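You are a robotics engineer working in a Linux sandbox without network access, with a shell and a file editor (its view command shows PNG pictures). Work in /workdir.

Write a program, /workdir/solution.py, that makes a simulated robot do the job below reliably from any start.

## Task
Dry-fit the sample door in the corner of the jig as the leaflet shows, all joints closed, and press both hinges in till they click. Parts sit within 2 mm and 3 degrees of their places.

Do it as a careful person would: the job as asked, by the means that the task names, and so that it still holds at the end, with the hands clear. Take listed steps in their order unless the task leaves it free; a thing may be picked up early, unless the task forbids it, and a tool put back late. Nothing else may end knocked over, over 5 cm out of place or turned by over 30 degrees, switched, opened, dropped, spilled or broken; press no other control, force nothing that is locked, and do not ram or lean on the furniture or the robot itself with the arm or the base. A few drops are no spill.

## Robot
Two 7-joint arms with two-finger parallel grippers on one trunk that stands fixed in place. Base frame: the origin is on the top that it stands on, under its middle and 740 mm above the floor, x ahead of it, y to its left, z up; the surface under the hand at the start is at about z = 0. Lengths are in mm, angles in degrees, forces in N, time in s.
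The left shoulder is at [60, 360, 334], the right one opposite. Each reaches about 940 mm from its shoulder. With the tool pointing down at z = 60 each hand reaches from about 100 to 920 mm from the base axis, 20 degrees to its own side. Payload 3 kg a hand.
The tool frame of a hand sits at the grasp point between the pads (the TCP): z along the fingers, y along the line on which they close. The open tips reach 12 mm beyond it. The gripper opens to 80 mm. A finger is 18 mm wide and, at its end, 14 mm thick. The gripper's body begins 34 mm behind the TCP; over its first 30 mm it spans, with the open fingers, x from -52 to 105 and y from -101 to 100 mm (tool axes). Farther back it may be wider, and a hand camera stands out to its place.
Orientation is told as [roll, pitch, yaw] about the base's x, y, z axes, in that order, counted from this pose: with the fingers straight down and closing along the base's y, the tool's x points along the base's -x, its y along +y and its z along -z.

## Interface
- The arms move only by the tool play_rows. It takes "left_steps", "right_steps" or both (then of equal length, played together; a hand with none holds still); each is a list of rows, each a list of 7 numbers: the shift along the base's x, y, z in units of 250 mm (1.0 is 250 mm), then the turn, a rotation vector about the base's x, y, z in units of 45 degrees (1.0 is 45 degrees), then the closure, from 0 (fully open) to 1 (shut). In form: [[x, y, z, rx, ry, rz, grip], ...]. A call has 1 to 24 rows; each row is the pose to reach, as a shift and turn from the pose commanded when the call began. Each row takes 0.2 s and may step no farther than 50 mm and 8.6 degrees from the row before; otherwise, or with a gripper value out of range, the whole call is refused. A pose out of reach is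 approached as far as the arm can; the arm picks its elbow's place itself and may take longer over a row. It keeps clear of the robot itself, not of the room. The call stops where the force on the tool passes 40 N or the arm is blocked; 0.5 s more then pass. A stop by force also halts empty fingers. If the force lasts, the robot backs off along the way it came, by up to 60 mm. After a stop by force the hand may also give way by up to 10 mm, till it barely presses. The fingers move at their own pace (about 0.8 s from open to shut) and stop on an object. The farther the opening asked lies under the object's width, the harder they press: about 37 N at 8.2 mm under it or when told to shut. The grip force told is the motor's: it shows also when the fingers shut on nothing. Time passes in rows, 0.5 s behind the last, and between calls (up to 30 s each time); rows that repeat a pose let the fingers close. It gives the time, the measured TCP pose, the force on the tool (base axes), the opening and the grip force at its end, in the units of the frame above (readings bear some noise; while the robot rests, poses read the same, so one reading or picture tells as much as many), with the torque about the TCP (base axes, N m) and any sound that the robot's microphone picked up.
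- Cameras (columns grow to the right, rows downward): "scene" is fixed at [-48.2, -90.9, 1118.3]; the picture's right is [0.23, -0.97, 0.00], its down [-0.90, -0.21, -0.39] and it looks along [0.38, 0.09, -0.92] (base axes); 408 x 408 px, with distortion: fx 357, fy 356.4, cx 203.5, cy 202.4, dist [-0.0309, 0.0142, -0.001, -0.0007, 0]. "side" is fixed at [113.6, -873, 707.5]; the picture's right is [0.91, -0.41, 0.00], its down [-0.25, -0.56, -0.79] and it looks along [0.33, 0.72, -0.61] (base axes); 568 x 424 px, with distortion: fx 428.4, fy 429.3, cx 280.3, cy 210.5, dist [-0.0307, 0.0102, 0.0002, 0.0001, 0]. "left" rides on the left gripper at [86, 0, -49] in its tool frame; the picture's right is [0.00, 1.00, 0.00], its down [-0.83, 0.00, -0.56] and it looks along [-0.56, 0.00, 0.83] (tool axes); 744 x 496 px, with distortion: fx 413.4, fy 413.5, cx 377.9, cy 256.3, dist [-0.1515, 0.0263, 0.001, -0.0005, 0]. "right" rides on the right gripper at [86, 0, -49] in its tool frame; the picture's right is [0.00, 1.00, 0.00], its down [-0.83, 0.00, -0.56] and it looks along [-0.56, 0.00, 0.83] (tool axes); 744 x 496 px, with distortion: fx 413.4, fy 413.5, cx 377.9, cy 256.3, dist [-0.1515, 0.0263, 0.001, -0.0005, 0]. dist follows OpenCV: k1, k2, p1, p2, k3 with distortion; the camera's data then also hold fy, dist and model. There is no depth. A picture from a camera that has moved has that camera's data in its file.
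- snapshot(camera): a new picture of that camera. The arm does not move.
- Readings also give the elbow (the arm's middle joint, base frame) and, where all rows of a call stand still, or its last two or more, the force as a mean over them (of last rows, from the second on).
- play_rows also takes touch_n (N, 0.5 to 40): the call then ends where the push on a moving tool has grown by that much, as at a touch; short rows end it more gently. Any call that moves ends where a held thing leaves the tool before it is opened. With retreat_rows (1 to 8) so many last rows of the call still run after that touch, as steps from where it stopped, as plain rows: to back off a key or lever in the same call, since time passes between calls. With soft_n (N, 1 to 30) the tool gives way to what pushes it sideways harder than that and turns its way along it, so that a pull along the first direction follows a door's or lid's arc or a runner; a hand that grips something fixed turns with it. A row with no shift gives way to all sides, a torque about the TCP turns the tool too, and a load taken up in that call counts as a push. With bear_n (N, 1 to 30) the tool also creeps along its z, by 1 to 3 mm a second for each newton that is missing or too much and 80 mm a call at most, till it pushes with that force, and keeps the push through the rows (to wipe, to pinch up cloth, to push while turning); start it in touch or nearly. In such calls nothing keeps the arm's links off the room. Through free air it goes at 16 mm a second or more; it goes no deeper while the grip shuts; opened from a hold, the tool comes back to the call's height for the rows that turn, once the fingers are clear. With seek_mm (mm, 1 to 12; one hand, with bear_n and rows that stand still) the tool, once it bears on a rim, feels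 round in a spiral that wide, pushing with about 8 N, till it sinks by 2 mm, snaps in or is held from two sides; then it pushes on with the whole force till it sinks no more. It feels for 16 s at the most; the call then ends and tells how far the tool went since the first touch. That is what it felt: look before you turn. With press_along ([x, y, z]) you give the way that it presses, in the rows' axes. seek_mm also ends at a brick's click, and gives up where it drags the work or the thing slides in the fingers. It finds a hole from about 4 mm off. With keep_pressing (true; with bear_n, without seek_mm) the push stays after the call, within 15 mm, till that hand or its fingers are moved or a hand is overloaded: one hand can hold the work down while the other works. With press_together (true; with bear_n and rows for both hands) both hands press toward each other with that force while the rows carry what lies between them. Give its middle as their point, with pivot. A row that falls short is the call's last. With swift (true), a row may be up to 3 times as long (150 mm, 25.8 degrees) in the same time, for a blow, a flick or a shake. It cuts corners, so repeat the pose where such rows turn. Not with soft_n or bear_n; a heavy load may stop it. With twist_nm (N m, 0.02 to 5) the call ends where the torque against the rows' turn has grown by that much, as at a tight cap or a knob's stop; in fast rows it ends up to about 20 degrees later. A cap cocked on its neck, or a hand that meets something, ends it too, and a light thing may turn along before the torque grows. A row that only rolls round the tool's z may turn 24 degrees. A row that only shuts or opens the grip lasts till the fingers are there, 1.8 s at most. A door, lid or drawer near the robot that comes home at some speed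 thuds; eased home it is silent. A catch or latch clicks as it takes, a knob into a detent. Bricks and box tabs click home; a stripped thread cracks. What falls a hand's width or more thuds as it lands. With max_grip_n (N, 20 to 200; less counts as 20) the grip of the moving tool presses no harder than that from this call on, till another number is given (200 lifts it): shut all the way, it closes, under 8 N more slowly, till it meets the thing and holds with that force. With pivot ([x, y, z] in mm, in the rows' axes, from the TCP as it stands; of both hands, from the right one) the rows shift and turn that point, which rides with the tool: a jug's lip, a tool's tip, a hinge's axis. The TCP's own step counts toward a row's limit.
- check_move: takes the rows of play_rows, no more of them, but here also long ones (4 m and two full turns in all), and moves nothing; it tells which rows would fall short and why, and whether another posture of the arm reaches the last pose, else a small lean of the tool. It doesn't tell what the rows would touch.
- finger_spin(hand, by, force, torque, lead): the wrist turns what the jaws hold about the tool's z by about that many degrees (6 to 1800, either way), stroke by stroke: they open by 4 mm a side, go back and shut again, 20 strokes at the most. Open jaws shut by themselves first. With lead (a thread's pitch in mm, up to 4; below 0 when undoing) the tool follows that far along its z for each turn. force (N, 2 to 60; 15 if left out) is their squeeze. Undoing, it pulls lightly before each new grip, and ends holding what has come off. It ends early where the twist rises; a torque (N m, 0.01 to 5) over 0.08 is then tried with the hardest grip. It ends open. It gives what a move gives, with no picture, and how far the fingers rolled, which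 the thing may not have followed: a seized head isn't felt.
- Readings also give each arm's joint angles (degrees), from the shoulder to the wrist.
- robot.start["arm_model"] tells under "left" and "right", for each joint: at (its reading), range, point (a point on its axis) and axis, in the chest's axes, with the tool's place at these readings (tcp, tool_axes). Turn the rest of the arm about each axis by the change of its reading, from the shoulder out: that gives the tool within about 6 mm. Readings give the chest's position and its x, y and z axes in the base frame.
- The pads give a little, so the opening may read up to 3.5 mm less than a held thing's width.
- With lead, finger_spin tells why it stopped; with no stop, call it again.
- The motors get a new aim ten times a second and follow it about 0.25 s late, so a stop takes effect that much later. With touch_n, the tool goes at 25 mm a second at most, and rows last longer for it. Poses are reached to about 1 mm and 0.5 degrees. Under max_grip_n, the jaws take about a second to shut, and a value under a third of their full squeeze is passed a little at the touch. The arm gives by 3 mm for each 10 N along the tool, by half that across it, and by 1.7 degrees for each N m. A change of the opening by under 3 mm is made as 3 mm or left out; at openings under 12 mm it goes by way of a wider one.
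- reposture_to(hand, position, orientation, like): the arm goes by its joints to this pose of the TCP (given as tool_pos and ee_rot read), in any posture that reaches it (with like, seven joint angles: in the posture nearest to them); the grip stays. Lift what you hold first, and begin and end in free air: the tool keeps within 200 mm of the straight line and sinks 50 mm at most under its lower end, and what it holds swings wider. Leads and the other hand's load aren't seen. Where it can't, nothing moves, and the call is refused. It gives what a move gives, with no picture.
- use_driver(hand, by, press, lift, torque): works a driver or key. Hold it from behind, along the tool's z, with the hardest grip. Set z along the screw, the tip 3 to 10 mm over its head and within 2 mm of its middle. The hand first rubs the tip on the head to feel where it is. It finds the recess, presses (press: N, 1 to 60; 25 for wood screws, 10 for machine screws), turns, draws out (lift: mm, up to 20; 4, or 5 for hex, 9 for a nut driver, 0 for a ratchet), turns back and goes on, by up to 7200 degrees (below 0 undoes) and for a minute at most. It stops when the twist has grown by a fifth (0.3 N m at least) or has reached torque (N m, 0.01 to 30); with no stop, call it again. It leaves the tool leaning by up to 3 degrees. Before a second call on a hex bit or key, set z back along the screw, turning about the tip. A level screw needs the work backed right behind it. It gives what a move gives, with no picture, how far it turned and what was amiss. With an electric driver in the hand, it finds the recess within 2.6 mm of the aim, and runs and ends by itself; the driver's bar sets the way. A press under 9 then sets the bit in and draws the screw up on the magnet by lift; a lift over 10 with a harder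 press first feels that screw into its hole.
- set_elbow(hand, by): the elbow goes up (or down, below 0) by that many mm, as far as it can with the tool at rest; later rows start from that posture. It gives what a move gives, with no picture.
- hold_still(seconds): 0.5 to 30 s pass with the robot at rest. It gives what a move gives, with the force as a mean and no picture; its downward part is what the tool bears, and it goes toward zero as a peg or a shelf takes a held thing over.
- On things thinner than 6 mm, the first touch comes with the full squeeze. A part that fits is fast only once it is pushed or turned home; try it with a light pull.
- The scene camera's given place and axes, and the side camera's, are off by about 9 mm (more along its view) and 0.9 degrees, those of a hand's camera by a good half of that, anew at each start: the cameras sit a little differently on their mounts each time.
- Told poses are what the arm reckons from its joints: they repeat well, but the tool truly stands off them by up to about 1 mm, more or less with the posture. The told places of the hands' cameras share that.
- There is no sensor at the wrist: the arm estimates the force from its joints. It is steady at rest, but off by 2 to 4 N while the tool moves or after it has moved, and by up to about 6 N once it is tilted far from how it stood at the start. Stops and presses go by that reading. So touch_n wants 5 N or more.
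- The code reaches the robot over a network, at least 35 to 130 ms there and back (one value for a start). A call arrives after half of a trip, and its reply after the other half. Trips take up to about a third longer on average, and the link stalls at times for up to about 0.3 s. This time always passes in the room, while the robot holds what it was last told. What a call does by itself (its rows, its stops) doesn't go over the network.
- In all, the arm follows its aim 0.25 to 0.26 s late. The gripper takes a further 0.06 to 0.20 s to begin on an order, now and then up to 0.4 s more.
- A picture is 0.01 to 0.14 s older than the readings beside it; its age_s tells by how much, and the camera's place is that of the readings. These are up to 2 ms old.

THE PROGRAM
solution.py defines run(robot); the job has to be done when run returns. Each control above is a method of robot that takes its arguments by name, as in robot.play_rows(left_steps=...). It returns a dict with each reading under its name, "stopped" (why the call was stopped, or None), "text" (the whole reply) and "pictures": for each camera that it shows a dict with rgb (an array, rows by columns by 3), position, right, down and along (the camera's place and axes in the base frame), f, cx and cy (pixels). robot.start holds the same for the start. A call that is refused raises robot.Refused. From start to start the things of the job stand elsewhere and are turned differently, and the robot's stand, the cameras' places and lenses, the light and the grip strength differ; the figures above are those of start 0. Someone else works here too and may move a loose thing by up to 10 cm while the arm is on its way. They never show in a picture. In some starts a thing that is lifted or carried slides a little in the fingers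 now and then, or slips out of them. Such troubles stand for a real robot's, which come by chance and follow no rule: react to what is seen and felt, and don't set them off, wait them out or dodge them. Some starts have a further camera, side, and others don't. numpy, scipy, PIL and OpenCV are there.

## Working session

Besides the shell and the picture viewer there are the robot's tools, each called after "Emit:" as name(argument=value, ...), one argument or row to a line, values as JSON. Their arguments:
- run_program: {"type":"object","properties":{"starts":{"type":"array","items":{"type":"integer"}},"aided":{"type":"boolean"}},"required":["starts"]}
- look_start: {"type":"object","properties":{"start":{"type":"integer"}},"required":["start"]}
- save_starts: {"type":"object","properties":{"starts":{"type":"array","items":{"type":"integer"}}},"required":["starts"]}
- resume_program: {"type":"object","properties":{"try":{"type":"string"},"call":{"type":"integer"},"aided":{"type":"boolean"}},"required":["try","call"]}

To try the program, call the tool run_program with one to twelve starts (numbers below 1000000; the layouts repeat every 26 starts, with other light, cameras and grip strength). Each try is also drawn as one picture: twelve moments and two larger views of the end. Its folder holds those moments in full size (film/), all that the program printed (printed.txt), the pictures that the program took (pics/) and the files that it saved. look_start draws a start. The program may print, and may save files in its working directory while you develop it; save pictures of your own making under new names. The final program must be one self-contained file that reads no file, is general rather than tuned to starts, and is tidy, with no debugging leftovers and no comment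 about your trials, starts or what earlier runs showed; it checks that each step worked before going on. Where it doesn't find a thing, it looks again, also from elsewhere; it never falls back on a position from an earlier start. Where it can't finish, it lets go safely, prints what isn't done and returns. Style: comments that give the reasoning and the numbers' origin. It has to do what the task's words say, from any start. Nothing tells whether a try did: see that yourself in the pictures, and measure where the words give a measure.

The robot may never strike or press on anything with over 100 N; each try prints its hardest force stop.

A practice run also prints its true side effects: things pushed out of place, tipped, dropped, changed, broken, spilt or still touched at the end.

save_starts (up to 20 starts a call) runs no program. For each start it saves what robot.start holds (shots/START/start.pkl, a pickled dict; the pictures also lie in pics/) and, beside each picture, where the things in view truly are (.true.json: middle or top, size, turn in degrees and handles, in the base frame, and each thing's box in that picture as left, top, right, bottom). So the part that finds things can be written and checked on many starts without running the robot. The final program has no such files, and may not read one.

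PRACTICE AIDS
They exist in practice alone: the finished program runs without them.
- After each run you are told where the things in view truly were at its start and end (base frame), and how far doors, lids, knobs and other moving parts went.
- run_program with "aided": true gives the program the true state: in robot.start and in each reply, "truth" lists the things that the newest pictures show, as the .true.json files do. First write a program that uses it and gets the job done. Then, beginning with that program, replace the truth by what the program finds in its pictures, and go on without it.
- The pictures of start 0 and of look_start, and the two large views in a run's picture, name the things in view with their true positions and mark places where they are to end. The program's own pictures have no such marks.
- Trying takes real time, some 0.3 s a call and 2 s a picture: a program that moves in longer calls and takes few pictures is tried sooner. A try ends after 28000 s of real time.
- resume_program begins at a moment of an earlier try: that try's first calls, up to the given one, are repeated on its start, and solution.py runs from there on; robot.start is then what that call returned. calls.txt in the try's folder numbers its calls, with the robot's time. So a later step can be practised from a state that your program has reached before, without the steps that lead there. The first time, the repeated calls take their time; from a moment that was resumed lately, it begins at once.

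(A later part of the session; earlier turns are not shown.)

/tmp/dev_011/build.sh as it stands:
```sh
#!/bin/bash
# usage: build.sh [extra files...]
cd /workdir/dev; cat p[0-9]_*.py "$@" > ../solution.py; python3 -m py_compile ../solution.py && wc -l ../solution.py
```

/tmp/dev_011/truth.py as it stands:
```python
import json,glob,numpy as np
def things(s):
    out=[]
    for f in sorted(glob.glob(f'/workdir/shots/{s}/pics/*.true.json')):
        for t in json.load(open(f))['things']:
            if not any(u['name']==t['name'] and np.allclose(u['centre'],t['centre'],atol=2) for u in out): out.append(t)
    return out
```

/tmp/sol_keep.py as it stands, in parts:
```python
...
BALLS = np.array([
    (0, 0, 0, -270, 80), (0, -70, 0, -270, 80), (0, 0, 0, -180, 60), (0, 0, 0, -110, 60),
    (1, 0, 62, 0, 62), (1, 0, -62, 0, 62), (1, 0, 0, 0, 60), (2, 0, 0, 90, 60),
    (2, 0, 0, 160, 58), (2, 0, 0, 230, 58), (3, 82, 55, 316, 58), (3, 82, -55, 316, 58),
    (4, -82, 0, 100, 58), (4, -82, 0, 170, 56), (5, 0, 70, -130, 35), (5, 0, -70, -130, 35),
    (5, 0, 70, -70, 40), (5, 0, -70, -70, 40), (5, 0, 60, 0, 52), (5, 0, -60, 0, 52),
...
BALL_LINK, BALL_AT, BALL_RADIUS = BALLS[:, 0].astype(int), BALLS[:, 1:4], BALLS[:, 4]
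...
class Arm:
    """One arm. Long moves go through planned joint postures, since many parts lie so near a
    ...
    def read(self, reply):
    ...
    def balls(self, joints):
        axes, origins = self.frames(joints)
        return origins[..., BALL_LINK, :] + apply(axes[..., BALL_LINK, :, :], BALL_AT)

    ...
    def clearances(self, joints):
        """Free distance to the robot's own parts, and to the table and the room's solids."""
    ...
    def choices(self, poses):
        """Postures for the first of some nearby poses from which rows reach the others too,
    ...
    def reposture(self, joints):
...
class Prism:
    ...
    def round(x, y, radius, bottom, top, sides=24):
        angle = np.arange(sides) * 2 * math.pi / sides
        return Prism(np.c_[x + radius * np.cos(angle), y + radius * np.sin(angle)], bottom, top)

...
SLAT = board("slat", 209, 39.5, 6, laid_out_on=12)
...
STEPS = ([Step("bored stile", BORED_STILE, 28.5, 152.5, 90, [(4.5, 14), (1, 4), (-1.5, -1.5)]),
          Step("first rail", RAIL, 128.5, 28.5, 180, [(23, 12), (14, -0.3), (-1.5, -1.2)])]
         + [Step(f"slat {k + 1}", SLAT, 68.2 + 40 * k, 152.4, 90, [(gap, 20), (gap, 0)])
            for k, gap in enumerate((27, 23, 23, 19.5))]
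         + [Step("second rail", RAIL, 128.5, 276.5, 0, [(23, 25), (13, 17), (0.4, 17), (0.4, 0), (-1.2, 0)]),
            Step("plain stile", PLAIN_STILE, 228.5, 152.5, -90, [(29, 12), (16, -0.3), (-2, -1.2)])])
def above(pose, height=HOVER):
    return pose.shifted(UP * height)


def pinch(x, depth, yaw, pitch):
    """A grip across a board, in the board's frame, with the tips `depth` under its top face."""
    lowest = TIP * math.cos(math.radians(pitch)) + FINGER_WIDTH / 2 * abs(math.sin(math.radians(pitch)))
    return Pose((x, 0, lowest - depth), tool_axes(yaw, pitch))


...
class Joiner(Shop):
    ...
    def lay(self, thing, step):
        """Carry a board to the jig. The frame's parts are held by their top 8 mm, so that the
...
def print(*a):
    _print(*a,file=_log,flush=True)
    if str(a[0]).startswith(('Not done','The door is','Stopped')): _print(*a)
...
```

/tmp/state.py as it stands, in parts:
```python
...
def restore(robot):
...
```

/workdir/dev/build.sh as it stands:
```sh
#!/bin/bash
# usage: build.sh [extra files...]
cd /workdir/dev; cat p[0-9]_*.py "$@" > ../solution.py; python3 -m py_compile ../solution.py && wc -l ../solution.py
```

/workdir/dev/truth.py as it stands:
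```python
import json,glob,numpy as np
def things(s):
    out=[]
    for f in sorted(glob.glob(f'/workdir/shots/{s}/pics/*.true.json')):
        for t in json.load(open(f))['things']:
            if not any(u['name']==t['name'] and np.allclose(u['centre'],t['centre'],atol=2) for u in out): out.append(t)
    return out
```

View /tmp/l.png

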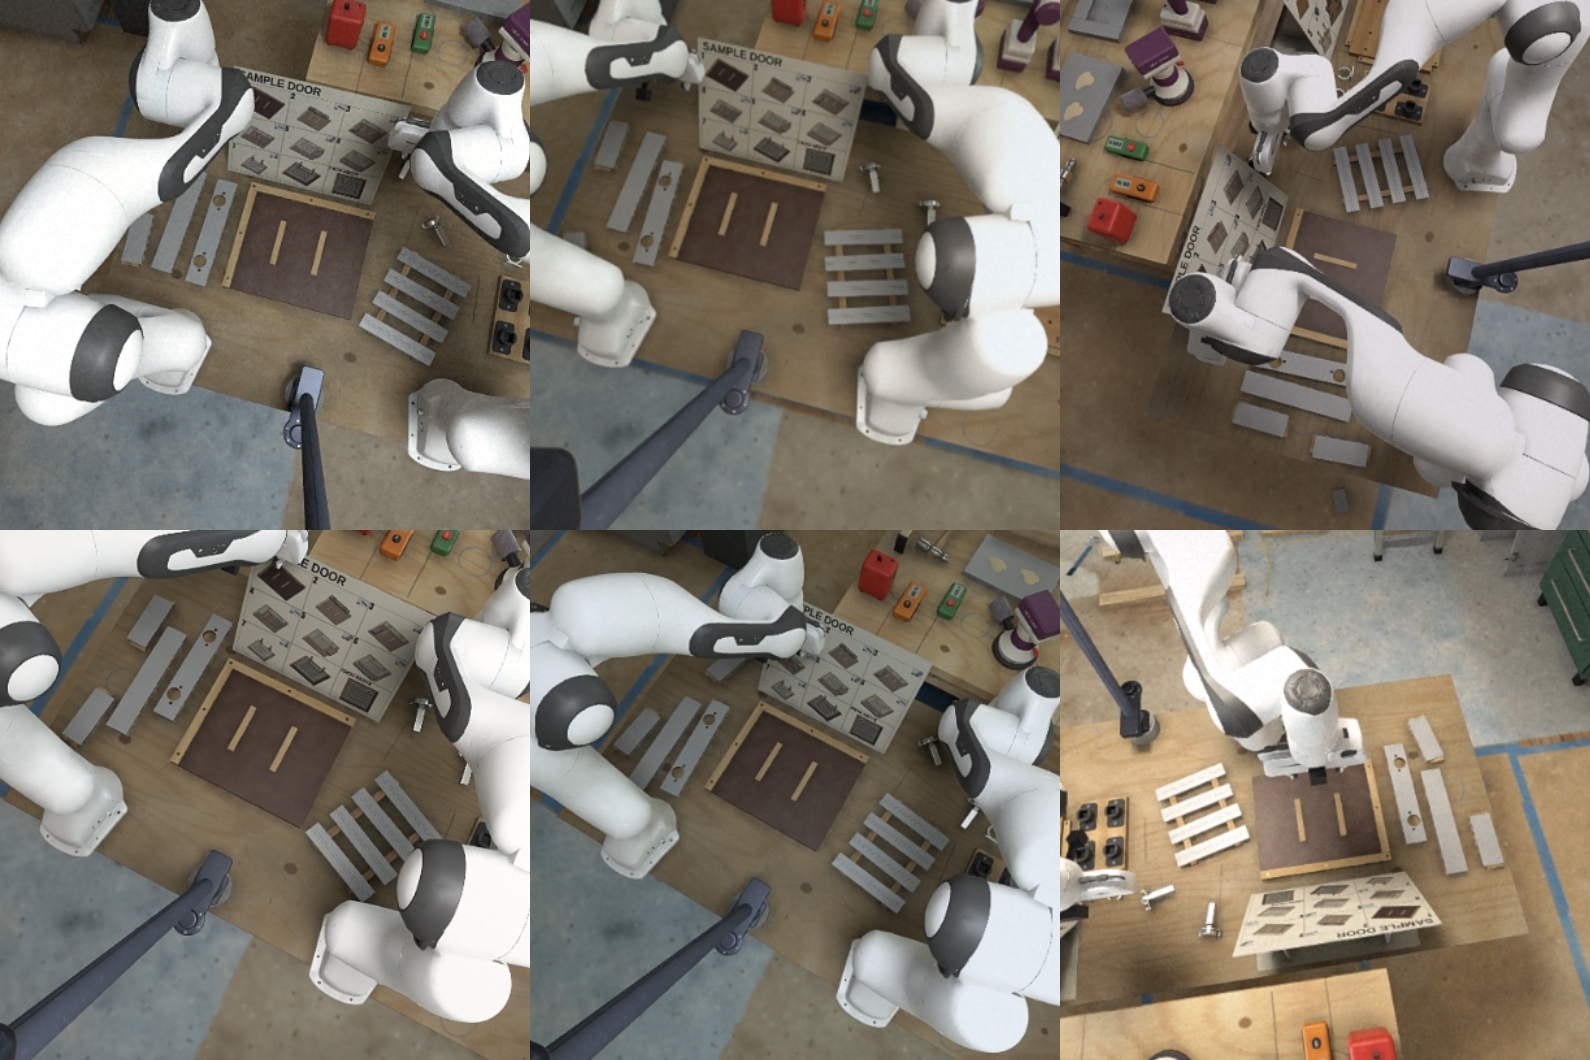

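```bash
cd /workdir; grep -v "^  fit measure" runs/016_start60/log.txt | cut -c1-230 | sed -n '4,13p'; grep -v "^  fit measure" runs/016_start60/log.txt | cut -c1-260 | grep -A32 -m1 "slat 4 offset"; echo ======; grep -v "^  fit measure" runs/016_start62/log.txt | cut -c1-230 | sed -n '4,13p';  grep -v "^  fit measure" runs/016_start62/log.txt | cut -c1-260 | grep -B6 -A16 -m1 "slat 3 offset"
```

```text
 found bored stile [129. -96.  19.] y2.8 t0.0
 found plain stile [ 121.8 -177.9   19. ] y-0.7 t0.0
 found rail [ 271.6 -285.1   19. ] y4.9 t0.0
 found rail [  44.2 -261.5   19. ] y-0.3 t0.0
 found slat [221.6 527.   18. ] y116.2 t0.0
 found slat [285.  556.8  18. ] y117.5 t0.0
 found slat [160.1 493.5  18. ] y117.5 t0.0
 found slat [ 96.7 463.6  18. ] y116.3 t0.0
 found hinge [-194.9  454.3   17.5] y61.1 t107.5
 found hinge [-99.1 545.3  17.5] y-139.9 t107.5
t491 slat 4 offset [96.45, 404.13, -6.6] yaw 27.42  t0.0
 > lay
  TROUBLE the right arm finds no way to [264. 596. 102.]
t526 slat 4 offset [96.41, 404.5, -6.6] yaw 27.38  t0.0
 > lay
  TROUBLE the left arm finds no way to [264. 597. 102.]
  TROUBLE the left arm was stopped: stopped (right hand): the arm was blocked; the commanded pose is now the measured one
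  TROUBLE the left arm was stopped: stopped (left hand): the arm was blocked (arm near the robot's body); the commanded pose is now the measured one
  move l t554 aim [ 643.7  242.2 1003.4] d [0. 0. 0.] F [ 1.5 -3.4 -0.1] gap 43.2 J [-131, -16, -62, 26, -34, 96, 35]  
   TEXT out of reach | left hand out of reach, approached as far as the arm can: row 1 (row 1: the arm is stretched; short by 5.0 mm and 0.0 degrees) / left joints allow a turn about the tool's z of: [90.0, -20.0] / stops so far: 2
t565 slat 4 offset [97.25, 403.86, -6.6] yaw 27.39  t0.0
 > lay
  TROUBLE the left arm finds no way to [265. 596. 102.]
t587 slat 4 offset [97.96, 402.56, -6.6] yaw 27.38  t0.0
 > lay
  TROUBLE the left arm finds no way to [265. 595. 100.]
t632 slat 4 offset [96.39, 403.89, -6.6] yaw 27.40  t0.0
 > lay
  TROUBLE the right arm finds no way to [264. 596. 101.]
t655 slat 4 offset [96.71, 403.89, -6.6] yaw 27.41  t0.0
 > lay
  TROUBLE the left arm finds no way to [264. 596. 102.]
t684 slat 4 offset [98.08, 403.49, -6.6] yaw 27.40  t0.0
 > lay
  TROUBLE the left arm finds no way to [266. 596. 102.]
  TROUBLE the left arm was stopped: stopped (left hand): the arm was blocked (arm near the robot's body); the commanded pose is now the measured one
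t724 slat 4 offset [98.06, 402.73, -6.6] yaw 27.40  t0.0
 > lay
  TROUBLE the left arm finds no way to [266. 595. 100.]
t766 slat 4 offset [98.18, 402.54, -6.6] yaw 27.35  t0.0
 > lay
  TROUBLE the left arm finds no way to [266. 595. 101.]
  TROUBLE the slat 4 could not be fitted
======
 found bored stile [ 31.3 -90.2  19. ] y-1.1 t0.0
 found plain stile [ 116.2 -178.8   19. ] y-1.5 t0.0
 found rail [ -28.2 -252.1   19. ] y-1.2 t0.0
 found rail [ 269.3 -261.    19. ] y175.1 t0.0
 found slat [187.5 511.6  18. ] y65.7 t0.0
 found slat [251.8 483.9  18. ] y64.4 t0.0
 found slat [124.8 542.8  18. ] y64.4 t0.0
 found slat [314.4 452.6  18. ] y65.7 t0.0
 found hinge [-136.   462.1   17.5] y104.4 t107.5
 found hinge [204.7 457.9  11.5] y61.3 t0.0
t349 slat 2 offset [79.21, 358.37, -6.6] yaw -24.28  t0.0
 > lay
t388 slat 2 offset [23.15, 0.07, 0.0] yaw -0.36  t0.0
 > push 0 [0. 0.]
t404 slat 2 offset [0.13, 0.24, 0.0] yaw 0.14  t0.0
t406 REVIEW (-0.7 0.3 -0.0) (-0.3 -0.2 0.0) (0.0 -0.5 0.2) (0.1 0.2 0.3)
t408 slat 3 offset [103.69, 331.3, -6.6] yaw -25.55  t0.0
 > lay
  TROUBLE no arm reaches there
t410 slat 3 offset [103.72, 331.07, -6.6] yaw -25.60  t0.0
 > lay
  TROUBLE no arm reaches there
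t413 slat 3 offset [103.6, 331.09, -6.6] yaw -25.60  t0.0
 > lay
  TROUBLE no arm reaches there
t415 slat 3 offset [103.5, 331.11, -6.6] yaw -25.61  t0.0
 > lay
  TROUBLE no arm reaches there
 > search
t422 slat 3 offset [103.47, 331.0, -6.6] yaw -25.59  t0.0
 > lay
  TROUBLE no arm reaches there
t425 slat 3 offset [103.17, 331.35, -6.6] yaw -25.51  t0.0
```

```bash
cd /workdir; awk '$2>486 && $2<560' runs/016_start60/calls.txt | cut -c1-200 | tr '\n' ';'; echo; grep -c snapshot <(awk '$2<=491.5' runs/016_start60/calls.txt); head -5 runs/016_start60/printed.txt; python3 - <<'E'
exec(open('/workdir/dev/truth.py').read())
for s in range(26):
    T=things(s);leaf=[t for t in T if t['name']=='leaflet'][0]
    print(s,[round(x) for x in leaf['centre'][:2]],'H',[([round(x) for x in t['centre'][:2]],round(t['yaw']),round(t['tilt'])) for t in T if t['name']=='cup hinge'],'S',sorted([([round(x) for x in t['centre'][:2]],round(t['yaw'])) for t in T if t['name']=='beaded slat'])[0])
E
```

```text
340 487.7 s reposture_to;341 489.3 s reposture_to;342 490.9 s reposture_to;343 491.0 s snapshot;344 493.5 s reposture_to;345 495.1 s reposture_to;346 496.7 s reposture_to;347 498.3 s reposture_to;348 499.6 s reposture_to;349 501.6 s reposture_to;350 503.8 s reposture_to;351 505.4 s reposture_to;352 507.0 s reposture_to;353 508.6 s reposture_to;354 510.3 s reposture_to;355 512.4 s reposture_to;356 514.2 s reposture_to;357 516.0 s reposture_to;358 517.8 s reposture_to;359 519.1 s reposture_to;360 520.1 s play_rows;361 521.9 s reposture_to;362 523.6 s reposture_to;363 525.5 s reposture_to;364 525.5 s snapshot;365 527.8 s reposture_to;366 529.3 s reposture_to;367 531.3 s reposture_to;368 533.9 s reposture_to;369 535.3 s reposture_to;370 538.6 s reposture_to;371 540.5 s reposture_to;372 542.3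 s reposture_to;373 545.4 s reposture_to;374 547.1 s reposture_to;375 548.7 s play_rows;376 550.7 s reposture_to;377 552.1 s play_rows;378 553.0 s reposture_to;379 553.8 s play_rows;380 555.7 s reposture_to;381 557.8 s reposture_to;
54
Stopped: the slat 4 could not be fitted.
Not done: slat 4, second rail, plain stile, first hinge, second hinge, a last look that shows all joints closed
0 [642, -49] H [([623, -334], -67, 107), ([601, -446], 142, 107)] S ([265, -380], -92)
1 [641, -24] H [([556, -323], 32, 107), ([563, -476], 108, 107)] S ([216, -302], -114)
2 [654, 3] H [([632, -293], -148, 107), ([643, -467], 57, 107)] S ([272, -328], -88)
3 [642, 150] H [([514, -256], -44, 107), ([687, -136], -104, 107)] S ([198, -204], -106)
4 [647, 95] H [([507, -369], -75, 107), ([579, -194], -65, 107)] S ([198, -263], -73)
5 [642, -11] H [([594, -414], -54, 107), ([628, -285], 151, 107)] S ([268, -346], -98)
6 [654, 103] H [([535, -327], -136, 107), ([645, -206], 31, 107)] S ([229, -258], -90)
7 [648, 121] H [([609, -187], -53, 107), ([463, -221], -43, 107)] S ([151, -222], -85)
8 [654, 103] H [([670, -181], -119, 107), ([619, -309], 40, 107)] S ([216, -297], -63)
9 [604, 103] H [([528, -204], 149, 107), ([552, -338], 158, 107)] S ([151, -209], -96)
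10 [647, 29] H [([609, -261], -75, 107), ([539, -423], -79, 107)] S ([187, -243], -114)
11 [654, 103] H [([514, -395], -97, 107), ([632, -223], -40, 107)] S ([212, -232], -98)
12 [654, 3] H [([592, -255], 39, 107), ([554, -327], -23, 107)] S ([245, -317], -91)
13 [644, 78] H [([547, -217], 91, 107), ([587, -347], 77, 107)] S ([211, -200], -103)
14 [650, 102] H [([606, -175], 87, 107), ([545, -278], 83, 107)] S ([213, -218], -104)
15 [594, 53] H [([531, -370], -107, 107), ([527, -258], -58, 107)] S ([203, -269], -105)
16 [654, 103] H [([622, -181], 123, 107), ([490, -364], -179, 107)] S ([193, -193], -99)
17 [645, 95] H [([639, -182], -102, 107), ([504, -210], -124, 107)] S ([191, -232], -85)
18 [641, -17] H [([597, -422], -102, 107), ([656, -305], -105, 107)] S ([220, -335], -93)
19 [654, 3] H [([594, -296], -98, 107), ([647, -410], -177, 107)] S ([246, -377], -72)
20 [604, 103] H [([467, -276], 175, 107), ([575, -181], -102, 107)] S ([155, -216], -86)
21 [654, 103] H [([495, -147], -70, 0), ([637, -265], -154, 107)] S ([194, -265], -80)
22 [643, 101] H [([611, -328], 88, 107), ([515, -188], 116, 107)] S ([191, -250], -91)
23 [654, 503] H [([521, 46], -164, 107), ([608, 184], -98, 107)] S ([206, 145], -74)
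24 [645, -6] H [([683, -300], 47, 107), ([622, -467], -36, 107)] S ([275, -354], -94)
25 [650, 111] H [([598, -342], 107, 107), ([676, -203], -103, 107)] S ([189, -264], -74)
```

```bash
cd /workdir; python3 dev/mkres.py 16_60 53 > /tmp/state.py; cat > /tmp/m2.py <<'E'
_rp=Arm.reposture
def rp(self,joints):
    own,room=self.clearances(joints[None])
    try:
        _rp(self,joints);print('  rp',self.name[0],joints.round(),'own %.0f room %.0f'%(own[0],room[0]),'got',(self.joints-joints).round(),self.pose.p.round())
    except self.robot.Refused as e:
        print('  REFUSED',joints.round(),'own %.0f room %.0f'%(own[0],room[0]),str(e)[:300]);raise
Arm.reposture=rp
def run(robot):
    j=restore(robot)
    t=[t for t in j.loose if t.kind is SLAT][0]
    try: j.lay(t,STEPS[5])
    except Trouble: pass
E
dev/build.sh dbg.py /tmp/state.py /tmp/m2.py
```

```text
1758 ../solution.py
```

Emit:
resume_program(
  try="016_start60",
  call=343,
)

```text
start 60: the program ran to its end; ended at 519 s after 22 calls; force stops 0; side effects: none; picture: runs/018_start60/film.png
truly, at the start (base frame, mm): bored stile middle [370.0, 356.0, 10.0], turned 3.0 degrees; door rail middle [227.0, 545.0, 10.0], turned -175.0 degrees; door rail middle [455.0, 522.0, 10.0], turned 0.0 degrees; plain stile middle [377.0, 438.0, 10.0], turned -1.0 degrees; beaded slat middle [216.0, -297.0, 15.0], turned -63.0 degrees; beaded slat middle [279.0, -267.0, 15.0], turned -64.0 degrees; beaded slat middle [341.0, -234.0, 15.0], turned -63.0 degrees; beaded slat middle [404.0, -204.0, 15.0], turned -64.0 degrees; cup hinge middle [670.0, -181.0, 9.0], turned -119.0 degrees; cup hinge middle [619.0, -309.0, 9.0], turned 40.0 degrees; leaflet middle [654.0, 103.0, 133.0], turned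 -90.0 degrees; palm sander switch middle [898.0, -318.0, 223.0], turned to -0.0 degrees (shut 0.0, open 50.0); battery pack middle [930.0, -280.0, 297.0], turned -130.0 degrees; palm sander middle [957.0, -247.0, 221.0], turned -130.0 degrees; sander pad middle [930.0, -280.0, 166.0], turned to -0.0 degrees (shut 0.0, open 360.0); line laser switch middle [915.0, 140.0, 273.0], turned to -0.0 degrees (shut 0.0, open 50.0)
truly, at the end (base frame, mm): bored stile middle [472.0, 107.0, 22.0], turned -90.0 degrees; door rail middle [227.0, 545.0, 10.0], turned -175.0 degrees; door rail middle [372.0, 231.0, 22.0], turned 0.0 degrees; plain stile middle [377.0, 438.0, 10.0], turned -1.0 degrees; beaded slat middle [216.0, -297.0, 15.0], turned -63.0 degrees; beaded slat middle [353.0, 107.0, 21.0], turned -90.0 degrees; beaded slat middle [393.0, 107.0, 21.0], turned -90.0 degrees; beaded slat middle [433.0, 107.0, 21.0], turned 90.0 degrees; cup hinge middle [670.0, -181.0, 9.0], turned -119.0 degrees; cup hinge middle [619.0, -309.0, 9.0], turned 40.0 degrees; slat rest middle [310.0, -249.0, 6.0], turned -63.0 degrees; leg mount middle [387.0, -472.0, 28.0], turned 0.0 degrees; toe kick clip middle [495.0, -471.0, 14.0], turned -96.0 degrees; leg mount middle [273.0, -472.0, 28.0], turned 0.0 degrees; drilled board middle [330.0, -512.0, 10.0], turned -90.0 degrees; leg mount middle [387.0, -552.0, 28.0], turned 0.0 degrees
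truly, parts that move: palm sander switch turns from 0 (shut) to 50 (open) degrees: -0 at the start, -0 to -0 on the way, -0 at the end; sander pad turns from 0 (shut) to 360 (open) degrees: -0 at the start, -0 to -0 on the way, -0 at the end; line laser switch turns from 0 (shut) to 50 (open) degrees: -0 at the start, -0 to -0 on the way, -0 at the end; laser measure read button slides from 0 (shut) to 3 (open) mm: -0 at the start, -0 to -0 on the way, -0 at the end; moisture meter power button slides from 0 (shut) to 3 (open) mm: -0 at the start, -0 to -0 on the way, -0 at the end
```

```bash
cd /workdir; cat runs/018_start60/log.txt | cut -c1-400
```

```text
 > lay
  rp r [  7.  -3.  13. 154.  28.  48. -24.] own 151 room 112 got [ 3.  0. -3. -0. -0.  0.  0.] [130. 462. 134.]
  rp r [-18.   4.  38. 155.  64.  28. -44.] own 112 room 89 got [ 2. -0. -2. -0.  0.  0. -0.] [ 80. 462. 108.]
  rp r [-43.  11.  62. 156.  99.   8. -64.] own 69 room 87 got [ 3. -1. -3.  0. -0.  1.  1.] [ 81. 515.  91.]
  rp r [-68.  17.  87. 157. 134. -12. -84.] own 78 room 69 got [-1.  1.  2.  1. -6. -0.  7.] [155. 547. 102.]
  REFUSED [-84.  22.  88. 163. 151. -24. -85.] own 30 room 43 it found no way there; nothing moved
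  rp r [-75.  11.  94. 150. 137. -17. -76.] own 108 room 62 got [-0.  1.  1.  1. -4. -1.  4.] [ 99. 569. 143.]
  REFUSED [-84.  22.  88. 163. 151. -24. -85.] own 30 room 43 it found no way there; nothing moved
  rp r [-45.   1.  63. 152. 134. -11. -68.] own 109 room 49 got [-5. -0.  6.  0. -2. -0.  2.] [ 87. 594. 140.]
  rp r [-14. -11.  32. 153. 136.  -5. -64.] own 126 room 47 got [-2. -0.  2.  1. -2.  1.  3.] [ 50. 593. 200.]
  rp r [ 16. -22.  -0. 153. 137.   1. -60.] own 139 room 59 got [-3. -0.  4.  0. -2.  0.  3.] [ 24. 559. 282.]
  rp r [ 41. -23. -28. 157. 139.  -7. -65.] own 95 room 40 got [-1. -0.  2.  1. -5.  0.  7.] [ 78. 580. 223.]
  rp r [ 68. -23. -59. 160. 144. -16. -73.] own 51 room 32 got [ 1. -1.  1.  1. -5. -0.  6.] [158. 587. 152.]
  REFUSED [ 96. -24. -90. 164. 148. -24. -81.] own 30 room 44 it found no way there; nothing moved
  rp r [ 89. -24. -77. 152. 141. -11. -69.] own 95 room 60 got [-0. -1.  2.  1. -6. -0.  7.] [ 92. 547. 158.]
  REFUSED [ 96. -24. -90. 164. 148. -24. -81.] own 30 room 44 it found no way there; nothing moved
  rp r [ 53. -14. -38. 154. 136. -14. -62.] own 109 room 40 got [ 1. -0. -1.  0. -1. -0.  0.] [ 83. 595. 192.]
  rp r [ 18.  -4.  -2. 154. 136. -17. -61.] own 134 room 34 got [ 3.  0. -3.  0. -1. -0.  2.] [110. 626. 158.]
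  rp r [-17.   7.  35. 155. 137. -20. -61.] own 114 room 39 got [ 2. -0. -2.  0.  0.  0.  0.] [160. 624. 106.]
  rp r [-52.  18.  72. 156. 137. -22. -60.] own 89 room 60 got [-1.  1.  1.  0. -1. -0.  2.] [188. 580.  93.]
  REFUSED [-86.  33.  95. 167. 132. -29. -61.] own 30 room 44 it found no way there; nothing moved
  rp r [-61.  24.  79. 148. 129. -24. -56.] own 120 room 62 got [-0.  1.  1.  0. -2. -1.  2.] [104. 565. 116.]
  REFUSED [-86.  33.  95. 167. 132. -29. -61.] own 30 room 44 it found no way there; nothing moved
  TROUBLE the right arm finds no way to [264. 597. 102.]
```

```bash
cd /workdir; cat > /tmp/m2.py <<'E'
def pair(arm,q):
    b=arm.balls(q);near,far=BALL_LINK<=2,BALL_LINK>=5
    d=np.linalg.norm(b[near,None]-b[None,far],axis=-1)-BALL_RADIUS[near,None]-BALL_RADIUS[far]
    i,k=np.unravel_index(d.argmin(),d.shape);return BALLS[near][i].astype(int).tolist(),BALLS[far][k].astype(int).tolist()
def run(robot):
    j=restore(robot);arm=j.arms[1]
    t=[t for t in j.loose if t.kind is SLAT][0]
    home=np.array([-75,11,94,150,137,-17,-76.])
    for q in ([7,-3,13,154,28,48,-24],[-18,4,38,155,64,28,-44],[-43,11,62,156,99,8,-64],home): arm.reposture(np.array(q,float))
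    opts=[]
    for x,yaw,pitch,h in itertools.product((-78,-45,45,60,78),(0,180),(0,12,24,-10),(75,30)):
        p=above(t.pose*pinch(x,5,yaw,pitch),h);c,qs=arm.choices([p])
        qs=[q for q in qs if q[0]<0 and q[4]>60]
        if qs: opts.append((arm.clearances(qs[0][None])[0][0],x,yaw,pitch,h,qs[0]))
    opts.sort(key=lambda o:o[0])
    for own,x,yaw,pitch,h,q in opts:
        if own<18: continue
        try:
            arm.reposture(q);r='ok  ';got=arm.clearances(arm.joints[None])[0][0]
            o=robot.check_move(right_steps=[[0,0,-(h-2)/250,0,0,0,0]]);r+=' got%.0f '%got+str(o.get('text'))[:110].replace('\n',' ')
            arm.reposture(home)
        except robot.Refused as e: r='REFUSED'
        except Trouble as e: r='TROUBLE';arm.reposture(home)
        print('own %.0f'%own,x,yaw,pitch,h,q.round().astype(int).tolist(),pair(arm,q),r)
E
dev/build.sh dbg.py /tmp/state.py /tmp/m2.py
```

```text
1769 ../solution.py
```

Emit:
resume_program(
  try="016_start60",
  call=343,
)

```text
start 60: the program ran to its end; ended at 538 s after 46 calls; force stops 0; side effects: none; picture: runs/019_start60/film.png
truly, at the start (base frame, mm): bored stile middle [370.0, 356.0, 10.0], turned 3.0 degrees; door rail middle [227.0, 545.0, 10.0], turned -175.0 degrees; door rail middle [455.0, 522.0, 10.0], turned 0.0 degrees; plain stile middle [377.0, 438.0, 10.0], turned -1.0 degrees; beaded slat middle [216.0, -297.0, 15.0], turned -63.0 degrees; beaded slat middle [279.0, -267.0, 15.0], turned -64.0 degrees; beaded slat middle [341.0, -234.0, 15.0], turned -63.0 degrees; beaded slat middle [404.0, -204.0, 15.0], turned -64.0 degrees; cup hinge middle [670.0, -181.0, 9.0], turned -119.0 degrees; cup hinge middle [619.0, -309.0, 9.0], turned 40.0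 degrees; leaflet middle [654.0, 103.0, 133.0], turned -90.0 degrees; palm sander switch middle [898.0, -318.0, 223.0], turned to -0.0 degrees (shut 0.0, open 50.0); battery pack middle [930.0, -280.0, 297.0], turned -130.0 degrees; palm sander middle [957.0, -247.0, 221.0], turned -130.0 degrees; sander pad middle [930.0, -280.0, 166.0], turned to -0.0 degrees (shut 0.0, open 360.0); line laser switch middle [915.0, 140.0, 273.0], turned to -0.0 degrees (shut 0.0, open 50.0)
truly, at the end (base frame, mm): bored stile middle [472.0, 107.0, 22.0], turned -90.0 degrees; door rail middle [227.0, 545.0, 10.0], turned -175.0 degrees; door rail middle [372.0, 231.0, 22.0], turned 0.0 degrees; plain stile middle [377.0, 438.0, 10.0], turned -1.0 degrees; beaded slat middle [216.0, -297.0, 15.0], turned -63.0 degrees; beaded slat middle [353.0, 107.0, 21.0], turned -90.0 degrees; beaded slat middle [393.0, 107.0, 21.0], turned -90.0 degrees; beaded slat middle [433.0, 107.0, 21.0], turned 90.0 degrees; cup hinge middle [670.0, -181.0, 9.0], turned -119.0 degrees; cup hinge middle [619.0, -309.0, 9.0], turned 40.0 degrees; slat rest middle [310.0, -249.0, 6.0], turned -63.0 degrees; leg mount middle [387.0, -472.0, 28.0], turned 0.0 degrees; toe kick clip middle [495.0, -471.0, 14.0], turned -96.0 degrees; leg mount middle [273.0, -472.0, 28.0], turned 0.0 degrees; drilled board middle [330.0, -512.0, 10.0], turned -90.0 degrees; leg mount middle [387.0, -552.0, 28.0], turned 0.0 degrees
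truly, parts that move: palm sander switch turns from 0 (shut) to 50 (open) degrees: -0 at the start, -0 to -0 on the way, -0 at the end; sander pad turns from 0 (shut) to 360 (open) degrees: -0 at the start, -0 to -0 on the way, -0 at the end; line laser switch turns from 0 (shut) to 50 (open) degrees: -0 at the start, -0 to -0 on the way, -0 at the end
```

```bash
cd /workdir; cat runs/019_start60/log.txt | cut -c1-260
```

```text
own 20 -45 180 24 75 [-81, -13, 153, 161, 154, -27, -201] ([0, 0, 0, -180, 60], [7, 0, 70, -66, 33]) REFUSED
own 20 -78 180 24 75 [-82, -14, 158, 157, 159, -30, -201] ([0, 0, 0, -180, 60], [7, 0, 70, -66, 33]) REFUSED
own 20 78 0 0 75 [-86, 9, 95, 164, 151, -19, -81] ([1, 0, 62, 0, 62], [7, 0, 0, -235, 48]) REFUSED
own 20 78 180 0 75 [-86, 9, 95, 164, 151, -19, 99] ([1, 0, 62, 0, 62], [7, 0, 0, -235, 48]) REFUSED
own 21 45 180 -10 30 [-50, 18, 56, 162, 152, -13, 95] ([0, 0, 0, -270, 80], [7, 0, 70, -66, 33]) REFUSED
own 22 -78 0 -10 30 [-126, -13, -157, 167, 128, -15, 11] ([0, 0, 0, -270, 80], [7, 0, -70, -66, 33]) REFUSED
own 22 45 0 12 30 [-55, 21, 59, 162, 150, -14, -85] ([0, 0, 0, -270, 80], [7, 0, -70, -66, 33]) REFUSED
own 23 60 180 0 30 [-7, 10, 21, 164, 153, -8, 103] ([0, 0, 0, -270, 80], [7, 0, 70, -66, 33]) REFUSED
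own 23 60 0 0 30 [-7, 10, 21, 164, 153, -8, -77] ([0, 0, 0, -270, 80], [7, 0, -70, -66, 33]) REFUSED
own 23 -78 180 12 30 [-128, -14, -154, 167, 125, -17, -165] ([0, 0, 0, -270, 80], [7, 0, 70, -66, 33]) REFUSED
own 24 60 0 -10 75 [-18, -2, 48, 168, 148, -16, -57] ([0, 0, 0, -180, 60], [7, 0, -70, -66, 33]) REFUSED
own 25 78 180 12 30 [-110, -15, 136, 165, 158, -4, 111] ([1, 0, 62, 0, 62], [7, 0, 0, -235, 48]) REFUSED
own 25 45 180 -10 75 [-84, 19, 90, 164, 153, -22, 95] ([1, 0, 62, 0, 62], [7, 0, 0, -235, 48]) REFUSED
own 27 78 0 -10 30 [-118, -13, 141, 165, 155, -4, -69] ([0, 0, 0, -270, 80], [7, 0, -70, -66, 33]) REFUSED
own 29 45 0 24 30 [-79, 47, 73, 161, 124, -31, -69] ([0, 0, 0, -270, 80], [7, 0, -70, -66, 33]) REFUSED
own 30 -78 180 24 30 [-117, -23, -160, 160, 130, -28, -165] ([0, 0, 0, -270, 80], [7, 0, 70, -66, 33]) REFUSED
own 30 -78 0 -10 75 [-3, 8, 75, 165, 142, -24, -9] ([0, 0, 0, -180, 60], [7, 0, -70, -66, 33]) REFUSED
own 30 60 180 -10 30 [-54, 20, 57, 161, 148, -14, 95] ([0, 0, 0, -270, 80], [7, 0, 70, -66, 33]) REFUSED
own 30 45 0 12 75 [-83, 21, 87, 163, 154, -23, -89] ([1, 0, 62, 0, 62], [7, 0, 0, -235, 48]) REFUSED
own 31 -78 180 12 75 [-148, -5, -141, 163, 149, -24, -197] ([0, 0, 0, -180, 60], [7, 0, 70, -66, 33]) REFUSED
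own 31 60 0 12 30 [-60, 23, 62, 161, 143, -16, -81] ([0, 0, 0, -270, 80], [7, 0, -70, -66, 33]) REFUSED
own 34 78 0 0 30 [-13, 10, 22, 163, 152, -9, -81] ([0, 0, 0, -270, 80], [7, 0, -70, -66, 33]) ok   got33 every row is in reach
own 34 78 180 0 30 [-13, 10, 22, 163, 152, -9, 99] ([0, 0, 0, -270, 80], [7, 0, 70, -66, 33]) ok   got34 every row is in reach
own 34 60 180 -10 75 [-84, 20, 87, 162, 153, -23, 91] ([1, 0, 62, 0, 62], [7, 0, 0, -235, 48]) REFUSED
own 35 78 0 -10 75 [-25, -2, 49, 168, 147, -15, -61] ([0, 0, 0, -180, 60], [7, 0, -70, -66, 33]) REFUSED
own 40 60 0 12 75 [-84, 21, 84, 161, 154, -24, -93] ([0, 0, 0, -180, 60], [7, 0, -70, -66, 33]) REFUSED
own 42 78 180 -10 30 [-59, 21, 57, 160, 145, -16, 95] ([0, 0, 0, -270, 80], [7, 0, 70, -66, 33]) ok   got42 every row is in reach
own 43 78 0 12 30 [-69, 28, 69, 162, 129, -20, -69] ([0, 0, 0, -270, 80], [7, 0, -70, -66, 33]) ok   got43 every row is in reach
own 47 78 180 -10 75 [-85, 20, 83, 160, 152, -25, 87] ([1, 0, 62, 0, 62], [7, 0, 0, -235, 48]) ok   got46 every row is in reach
own 51 78 0 12 75 [-87, 26, 85, 161, 144, -28, -85] ([1, 0, 62, 0, 62], [7, 0, 0, -235, 48]) ok   got51 every row is in reach
```

```bash
cd /workdir; sed -n 122,140p runs/016_start58/log.txt | cut -c1-330; echo =====; grep -n "hinge" runs/016_start63/log.txt | head -3; awk '/hinge \[/ && !/found/{f=1} f' runs/016_start63/log.txt | cut -c1-200 | head -90
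```

```text
 > stage
  gap0 r t904 aim [-153.7  477.7   16. ] d [0.2 0.3 0.2] F [-0.2  1.1 -0.7] gap 18.0 J [6, 41, 6, 109, 9, 34, -118]  
t926 hinge [128.4  98.2  41.8] y179.8 t107.5
 > stand_up
  gap0 l t945 aim [128.9 158.3  42.6] d [-0.1 -0.3  0.2] F [ 0.7 -2.8  1.1] gap 17.4 J [54, 30, -3, 127, -29, 65, -17]  
  fit measure [94] [150.3 280.2  42.5] y-1.6 t0.0 moved [0.3 0.2 0. ] s0.39 w0.16 k0.38 
  fit measure [94] [151.1 279.5  40.6] y-8.2 t3.6 moved [ 0.9 -0.7 -1.9] s0.37 w0.21 k1.56 
 > search
  TROUBLE the left arm was stopped: stopped (left hand): the force on the tool passed its limit at 69 N (the readings are from after the stop); the commanded pose is now the measured one
  fit measure [97] [150.1 274.6  42.5] y-0.9 t0.0 moved [0.8 0.2 0. ] s0.72 w0.50 k0.21 
t986 hinge [150.1 274.6  42.5] y-0.9 t0.0
 > press_in
  fit measure [98] [149.5 274.5  42.5] y-0.2 t0.0 moved [-0.5 -0.1  0. ] s0.78 w0.50 k0.23 
  gap0 l t994 aim [149.6 286.2 101.2] d [ 0.4  0.3 -0.1] F [ 0.7 -1.7  0.7] gap 18.0 J [44, 14, 8, 140, -5, 26, -33]  
  fit <genexpr> [99] [ 22.2 243.5  58.9] y89.8 t0.8 moved [0.7 0.  0. ] s0.89 w0.75 k0.62 
  fit <genexpr> [99] [ 22.2 243.5  58.9] y89.8 t0.8 moved [3.7 0.  0. ] s0.88 w0.75 k0.61 
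  fit <genexpr> [99] [ 22.2 243.5  58.9] y89.8 t0.8 moved [3.7 0.  5. ] s0.86 w0.75 k0.61 
  fit <genexpr> [99] [ 22.2 243.5  58.9] y89.8 t0.7 moved [-2.3  0.1  0.1] s0.88 w0.81 k0.61 
  fit line_up [99] [ 22.  242.9  31. ] y90.0 t0.0 moved [-0.1 -0.4  0. ] s1.00 w1.00 k0.20 
=====
12: found hinge [-150.3  459.2   17.5] y140.3 t107.5
13: found hinge [-8.8 -7.6 17.5] y83.8 t107.5
78:t639 hinge [-150.5  459.8   17.5] y139.8 t107.5
t639 hinge [-150.5  459.8   17.5] y139.8 t107.5
 > stage
  fit measure [70] [-150.4  459.9   17.5] y139.8 t107.5 moved [0.1 0.  0. ] s0.64 w0.50 k0.48 
  fit measure [70] [-152.3  457.7   14.7] y140.1 t107.3 moved [-1.9 -2.1 -2.8] s0.61 w0.38 k1.23 
  gap0 r t650 aim [-121.   494.6   15.4] d [-0.  -0.1 -0.2] F [1.3 1.2 0.8] gap 18.0 J [5, 37, 6, 119, -9, 24, -31]  
t666 hinge [128.8  98.   41.8] y179.9 t107.5
 > stand_up
  gap0 l t684 aim [129.  157.7  42.6] d [0.2 0.3 0.5] F [ 0.1 -1.7 -0.2] gap 17.4 J [54, 30, -3, 127, -29, 66, -17]  
  fit measure [73] [150.7 278.9  42.5] y-0.2 t0.0 moved [ 0.7 -1.1  0. ] s0.78 w0.50 k0.21 
t708 hinge [150.7 278.9  42.5] y-0.2 t0.0
 > press_in
  gap0 l t716 aim [151.  290.7 101.2] d [-0.1 -0.2  0.2] F [-0.7 -3.1  0.6] gap 18.0 J [56, 14, -2, 140, 1, 26, -37]  
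  fit <genexpr> [75] [21.8 62.3 58.9] y90.5 t0.7 moved [ 0.1 -0.5  0.1] s0.87 w0.75 k0.58 
  fit <genexpr> [75] [21.8 62.3 58.9] y90.6 t0.7 moved [ 3.1 -0.5  0.1] s0.88 w0.75 k0.58 
  fit <genexpr> [75] [21.8 62.3 58.9] y90.6 t0.7 moved [ 3.1 -0.5  5.1] s0.85 w0.69 k0.58 
  fit <genexpr> [75] [21.8 62.3 58.9] y90.5 t0.7 moved [-2.9 -0.5  0.1] s0.87 w0.75 k0.58 
  fit line_up [75] [21.9 62.7 31. ] y89.9 t0.0 moved [-0.2 -0.2  0. ] s1.00 w1.00 k0.20 
  lineup [0.5 0.3 0.1] [10.9 63.2 89.8] y-0.5 t179.2
  inserted [-0.2  0.1  2.8] l t726 aim [11.  63.5 92.3] d [-0.2 -0.2  0.3] F [ 0.5 -1.4  0.3] gap 18.0 J [29, 13, -8, 146, 5, 21, 17]  
  move l t730 aim [11.  63.5 84.3] d [-1.   0.3  6.7] F [ 3.1 -4.2 15.2] gap 18.0 J [29, 13, -8, 145, 4, 21, 17]  
  move l t730 aim [11.  63.5 82.3] d [-1.2  0.1  8.6] F [ 3.9 -3.  19.5] gap 18.0 J [29, 13, -7, 145, 5, 21, 17]  
  HEARD snap t732 [ 5.7 -3.7 23.5]
  move l t732 aim [11.  63.5 80.3] d [-1.1 -0.1  9.7] F [ 5.7 -3.7 23.5] gap 18.0 J [29, 13, -7, 145, 5, 21, 17]  
t737 REVIEW (-0.5 0.7 -0.0) (-0.0 -0.0 -0.1) (0.0 0.0 0.0) (0.0 0.0 0.0) (0.0 0.0 0.0) (0.0 0.0 0.0) (-0.0 0.9 0.0) (-0.2 0.2 0.0)
  fit measure [77] [-7.6 -7.2 17.5] y90.1 t107.5 moved [1.2 0.4 0. ] s0.29 w0.24 k0.66 
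  fit measure [77] [-6.1 -6.3 28. ] y91.4 t106.1 moved [ 1.6  0.9 10.5] s0.15 w0.00 k7.88 
 > search
  fit measure [79] [10.7 -6.7 36.1] y-0.1 t0.0 moved [ 2.5 -1.3  0. ] s0.36 w0.22 k0.41 
  fit measure [79] [11.6 -6.2 42.1] y-0.1 t2.4 moved [0.9 0.5 6. ] s0.45 w0.40 k1.17 
  fit measure [78, 79] [ 9.  -6.7 36.1] y-0.2 t0.0 moved [ 0.7 -1.3  0. ] s0.28 w0.11 k0.31 
  fit measure [78, 79] [ 8.8 -7.3 30. ] y0.1 t3.1 moved [-0.2 -0.5 -6.1] s0.39 w0.30 k1.71 
  fit measure [80] [ -6.5 -10.8  17.5] y85.1 t107.5 moved [3.2 0.1 0. ] s0.29 w0.19 k0.79 
  fit measure [80] [-5.7 -9.9 16.2] y87.8 t102.5 moved [ 0.8  0.9 -1.3] s0.41 w0.30 k10.28 
  fit measure [78, 80] [ -9.4 -10.6  17.5] y85.1 t107.5 moved [0.3 0.3 0. ] s0.25 w0.10 k1.10 
  fit measure [78, 80] [-11.4  -9.5  17.3] y87.8 t122.0 moved [-2.   1.1 -0.2] s0.36 w0.36 k4.13 
  fit measure [81] [-13.2 297.6  36.1] y4.8 t107.5 moved [-1.6  2.7  0. ] s0.07 w0.03 k0.66 
  fit measure [81] [-10.5 300.9  33.4] y2.2 t105.4 moved [ 2.7  3.3 -2.7] s0.28 w0.13 k2.75 
  fit measure [78, 81] [-11.6 296.5  36.1] y2.2 t107.5 moved [-0.   1.5  0. ] s0.22 w0.04 k0.61 
  fit measure [78, 81] [-11.7 295.3  37.6] y2.5 t111.7 moved [-0.1 -1.2  1.5] s0.20 w0.06 k1.38 
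  fit measure [83] [-11.9 208.5  17.5] y-1.5 t107.5 moved [-2.  21.3  0. ] s0.11 w0.00 k2.09 
  fit measure [83] [-13.1 202.5  47.6] y1.9 t95.6 moved [-1.2 -6.  30.1] s0.19 w0.07 k1.96 
  fit measure [82, 83] [-12.6 187.9  17.5] y-0.2 t107.5 moved [-2.7  0.7  0. ] s0.22 w0.13 k1.27 
  fit measure [82, 83] [ -9.1 184.6  16. ] y-0.4 t96.1 moved [ 3.5 -3.3 -1.5] s0.33 w0.33 k55.07 
  fit measure [84] [-19.3 184.8  42.1] y-7.1 t107.5 moved [-1.4 -1.   0. ] s0.09 w0.03 k0.72 
  fit measure [84] [-20.8 182.9  52.9] y-7.4 t101.0 moved [-1.5 -1.9 10.8] s0.13 w0.05 k2.10 
  fit measure [82, 84] [-17.4 185.3  42.1] y-7.1 t107.5 moved [ 0.4 -0.5  0. ] s0.31 w0.24 k0.50 
  fit measure [82, 84] [-17.1 185.7  39. ] y-5.1 t107.9 moved [ 0.3  0.4 -3.1] s0.28 w0.15 k1.29 
  fit measure [85] [ 31.5 185.1  42.5] y88.6 t0.0 moved [0.6 0.9 0. ] s0.13 w0.00 k0.47 
  fit measure [85] [ 30.6 186.1  32.8] y88.9 t3.1 moved [-0.9  1.  -9.7] s0.28 w0.03 k3.11 
  fit measure [82, 85] [ 31.4 184.8  42.5] y87.2 t0.0 moved [0.5 0.6 0. ] s0.33 w0.09 k0.50 
  fit measure [82, 85] [ 24.5 185.8  32.8] y87.1 t1.0 moved [-6.9  1.  -9.7] s0.52 w0.30 k1.16 
  fit measure [87] [148.7 -10.3  17.5] y84.7 t107.5 moved [0.6 2.9 0. ] s0.17 w0.00 k0.92 
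  fit measure [87] [149.5  -8.5  36.1] y86.3 t104.6 moved [ 0.8  1.8 18.6] s0.34 w0.12 k5.30 
  fit measure [86, 87] [148.8 -10.3  17.5] y84.3 t107.5 moved [0.8 2.9 0. ] s0.21 w0.05 k1.52 
  fit measure [86, 87] [150.4  -8.8  31.9] y83.7 t116.0 moved [ 1.6  1.5 14.4] s0.23 w0.08 k1.97 
  fit measure [90] [-43.2 657.6  17.5] y83.2 t107.5 moved [-0.8  0.4  0. ] s0.59 w0.42 k0.23 
  fit measure [90] [-43.1 658.3  17.2] y84.1 t107.2 moved [ 0.1  0.7 -0.3] s0.61 w0.55 k1.43 
t792 hinge [-43.2 657.6  17.5] y83.2 t107.5
 > stage
  gap0 r t804 aim [-50.6 630.1  15.3] d [-0.  -0.3  0.2] F [1.5 0.6 0.1] gap 11.8 J [24, 31, -20, 135, 34, 18, 71]  
t820 hinge [128.   97.2  41.8] y177.0 t107.5
 > stand_up
  gap0 l t836 aim [131.3 157.6  42.6] d [ 0.  -0.  -0.1] F [ 0.6 -0.3  0.3] gap 17.6 J [52, 29, -1, 128, -32, 65, -16]  
  fit measure [94] [150.1 279.5  42.5] y-0.1 t0.0 moved [ 0.1 -0.5  0. ] s0.70 w0.33 k0.21 
t860 hinge [150.1 279.5  42.5] y-0.1 t0.0
 > press_in
  gap0 l t868 aim [149.9 291.  101.2] d [0.3 0.  0.1] F [ 0.2 -3.   0.8] gap 18.0 J [57, 15, -4, 140, 2, 26, -38]  
  fit <genexpr> [96] [ 22.2 242.3  58.8] y90.0 t1.0 moved [ 0.1 -0.6  0.2] s0.84 w0.69 k0.58 
  fit <genexpr> [96] [ 22.2 242.2  58.7] y89.8 t1.1 moved [ 3.1 -0.6  0.1] s0.84 w0.69 k0.58 
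  fit <genexpr> [96] [ 22.2 242.3  58.8] y90.0 t1.0 moved [ 3.1 -0.6  5.2] s0.83 w0.62 k0.58 
  fit <genexpr> [96] [ 22.2 242.3  58.8] y90.0 t1.0 moved [-2.9 -0.5  0.2] s0.84 w0.69 k0.58 
  fit line_up [96] [ 19.  242.8  31. ] y90.0 t0.0 moved [-3.1 -0.5  0. ] s0.16 w0.00 k0.92 
  TROUBLE the hinge and its bores are not clearly seen
  move l t876 aim [ 10.3 243.2 101.8] d [-0.3 -0.2  0. ] F [-0.6 -1.3  1.5] gap 18.0 J [47, 22, -8, 127, 6, 31, 34] stopped in row 7 (left hand): the force on the tool changed by as much as w 
  fit measure [97] [ 21.6 242.8  42.4] y89.2 t1.7 moved [-0.1 -0.  -0.7] s0.66 w0.50 k0.78 
t883 hinge [ 21.7 242.8  43.1] y89.0 t0.1
 > press_in
  fit measure [98] [ 21.5 243.2  43.1] y89.3 t0.1 moved [-0.2  0.3  0. ] s0.66 w0.33 k0.21 
  gap0 l t894 aim [  9.8 243.4 101.8] d [ 0.1 -0.2 -0. ] F [-0.1 -2.8  1.8] gap 18.0 J [34, 22, 5, 127, -4, 31, 40]  
  fit <genexpr> [99] [ 22.9 242.5  59. ] y90.1 t2.9 moved [ 0.8 -0.7 -0.3] s0.83 w0.56 k0.53 
  fit <genexpr> [99] [ 22.9 242.5  59. ] y90.1 t2.9 moved [ 3.8 -0.7 -0.3] s0.83 w0.50 k0.53 
  fit <genexpr> [99] [ 22.9 242.5  58.9] y90.1 t2.9 moved [ 3.8 -0.7  4.6] s0.80 w0.44 k0.53 
  fit <genexpr> [99] [ 22.9 242.5  59. ] y90.1 t2.9 moved [-2.2 -0.7 -0.3] s0.83 w0.56 k0.53 
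  fit line_up [99] [ 18.4 244.2  31. ] y89.8 t0.0 moved [-3.6  1.   0. ] s0.18 w0.17 k1.11 
  TROUBLE the hinge and its bores are not clearly seen
  move l t900 aim [ 10.3 243.2 101.9] d [-0.3  0.6  0. ] F [ 0.4 -1.7  1.2] gap 18.0 J [37, 22, 2, 127, -1, 32, 40] stopped in row 8 (left hand): the force on the tool changed by as much as w 
t909 hinge [ 22.7 243.   43.3] y90.1 t0.5
 > press_in
  fit measure [101] [ 22.8 243.3  43.3] y89.5 t0.5 moved [0.2 0.3 0. ] s0.68 w0.50 k0.22 
  gap0 l t923 aim [ 10.8 243.8 101.9] d [-0.  -0.   0.2] F [-0.6 -3.1  1.8] gap 18.0 J [39, 22, 0, 127, 0, 32, 38]  
```

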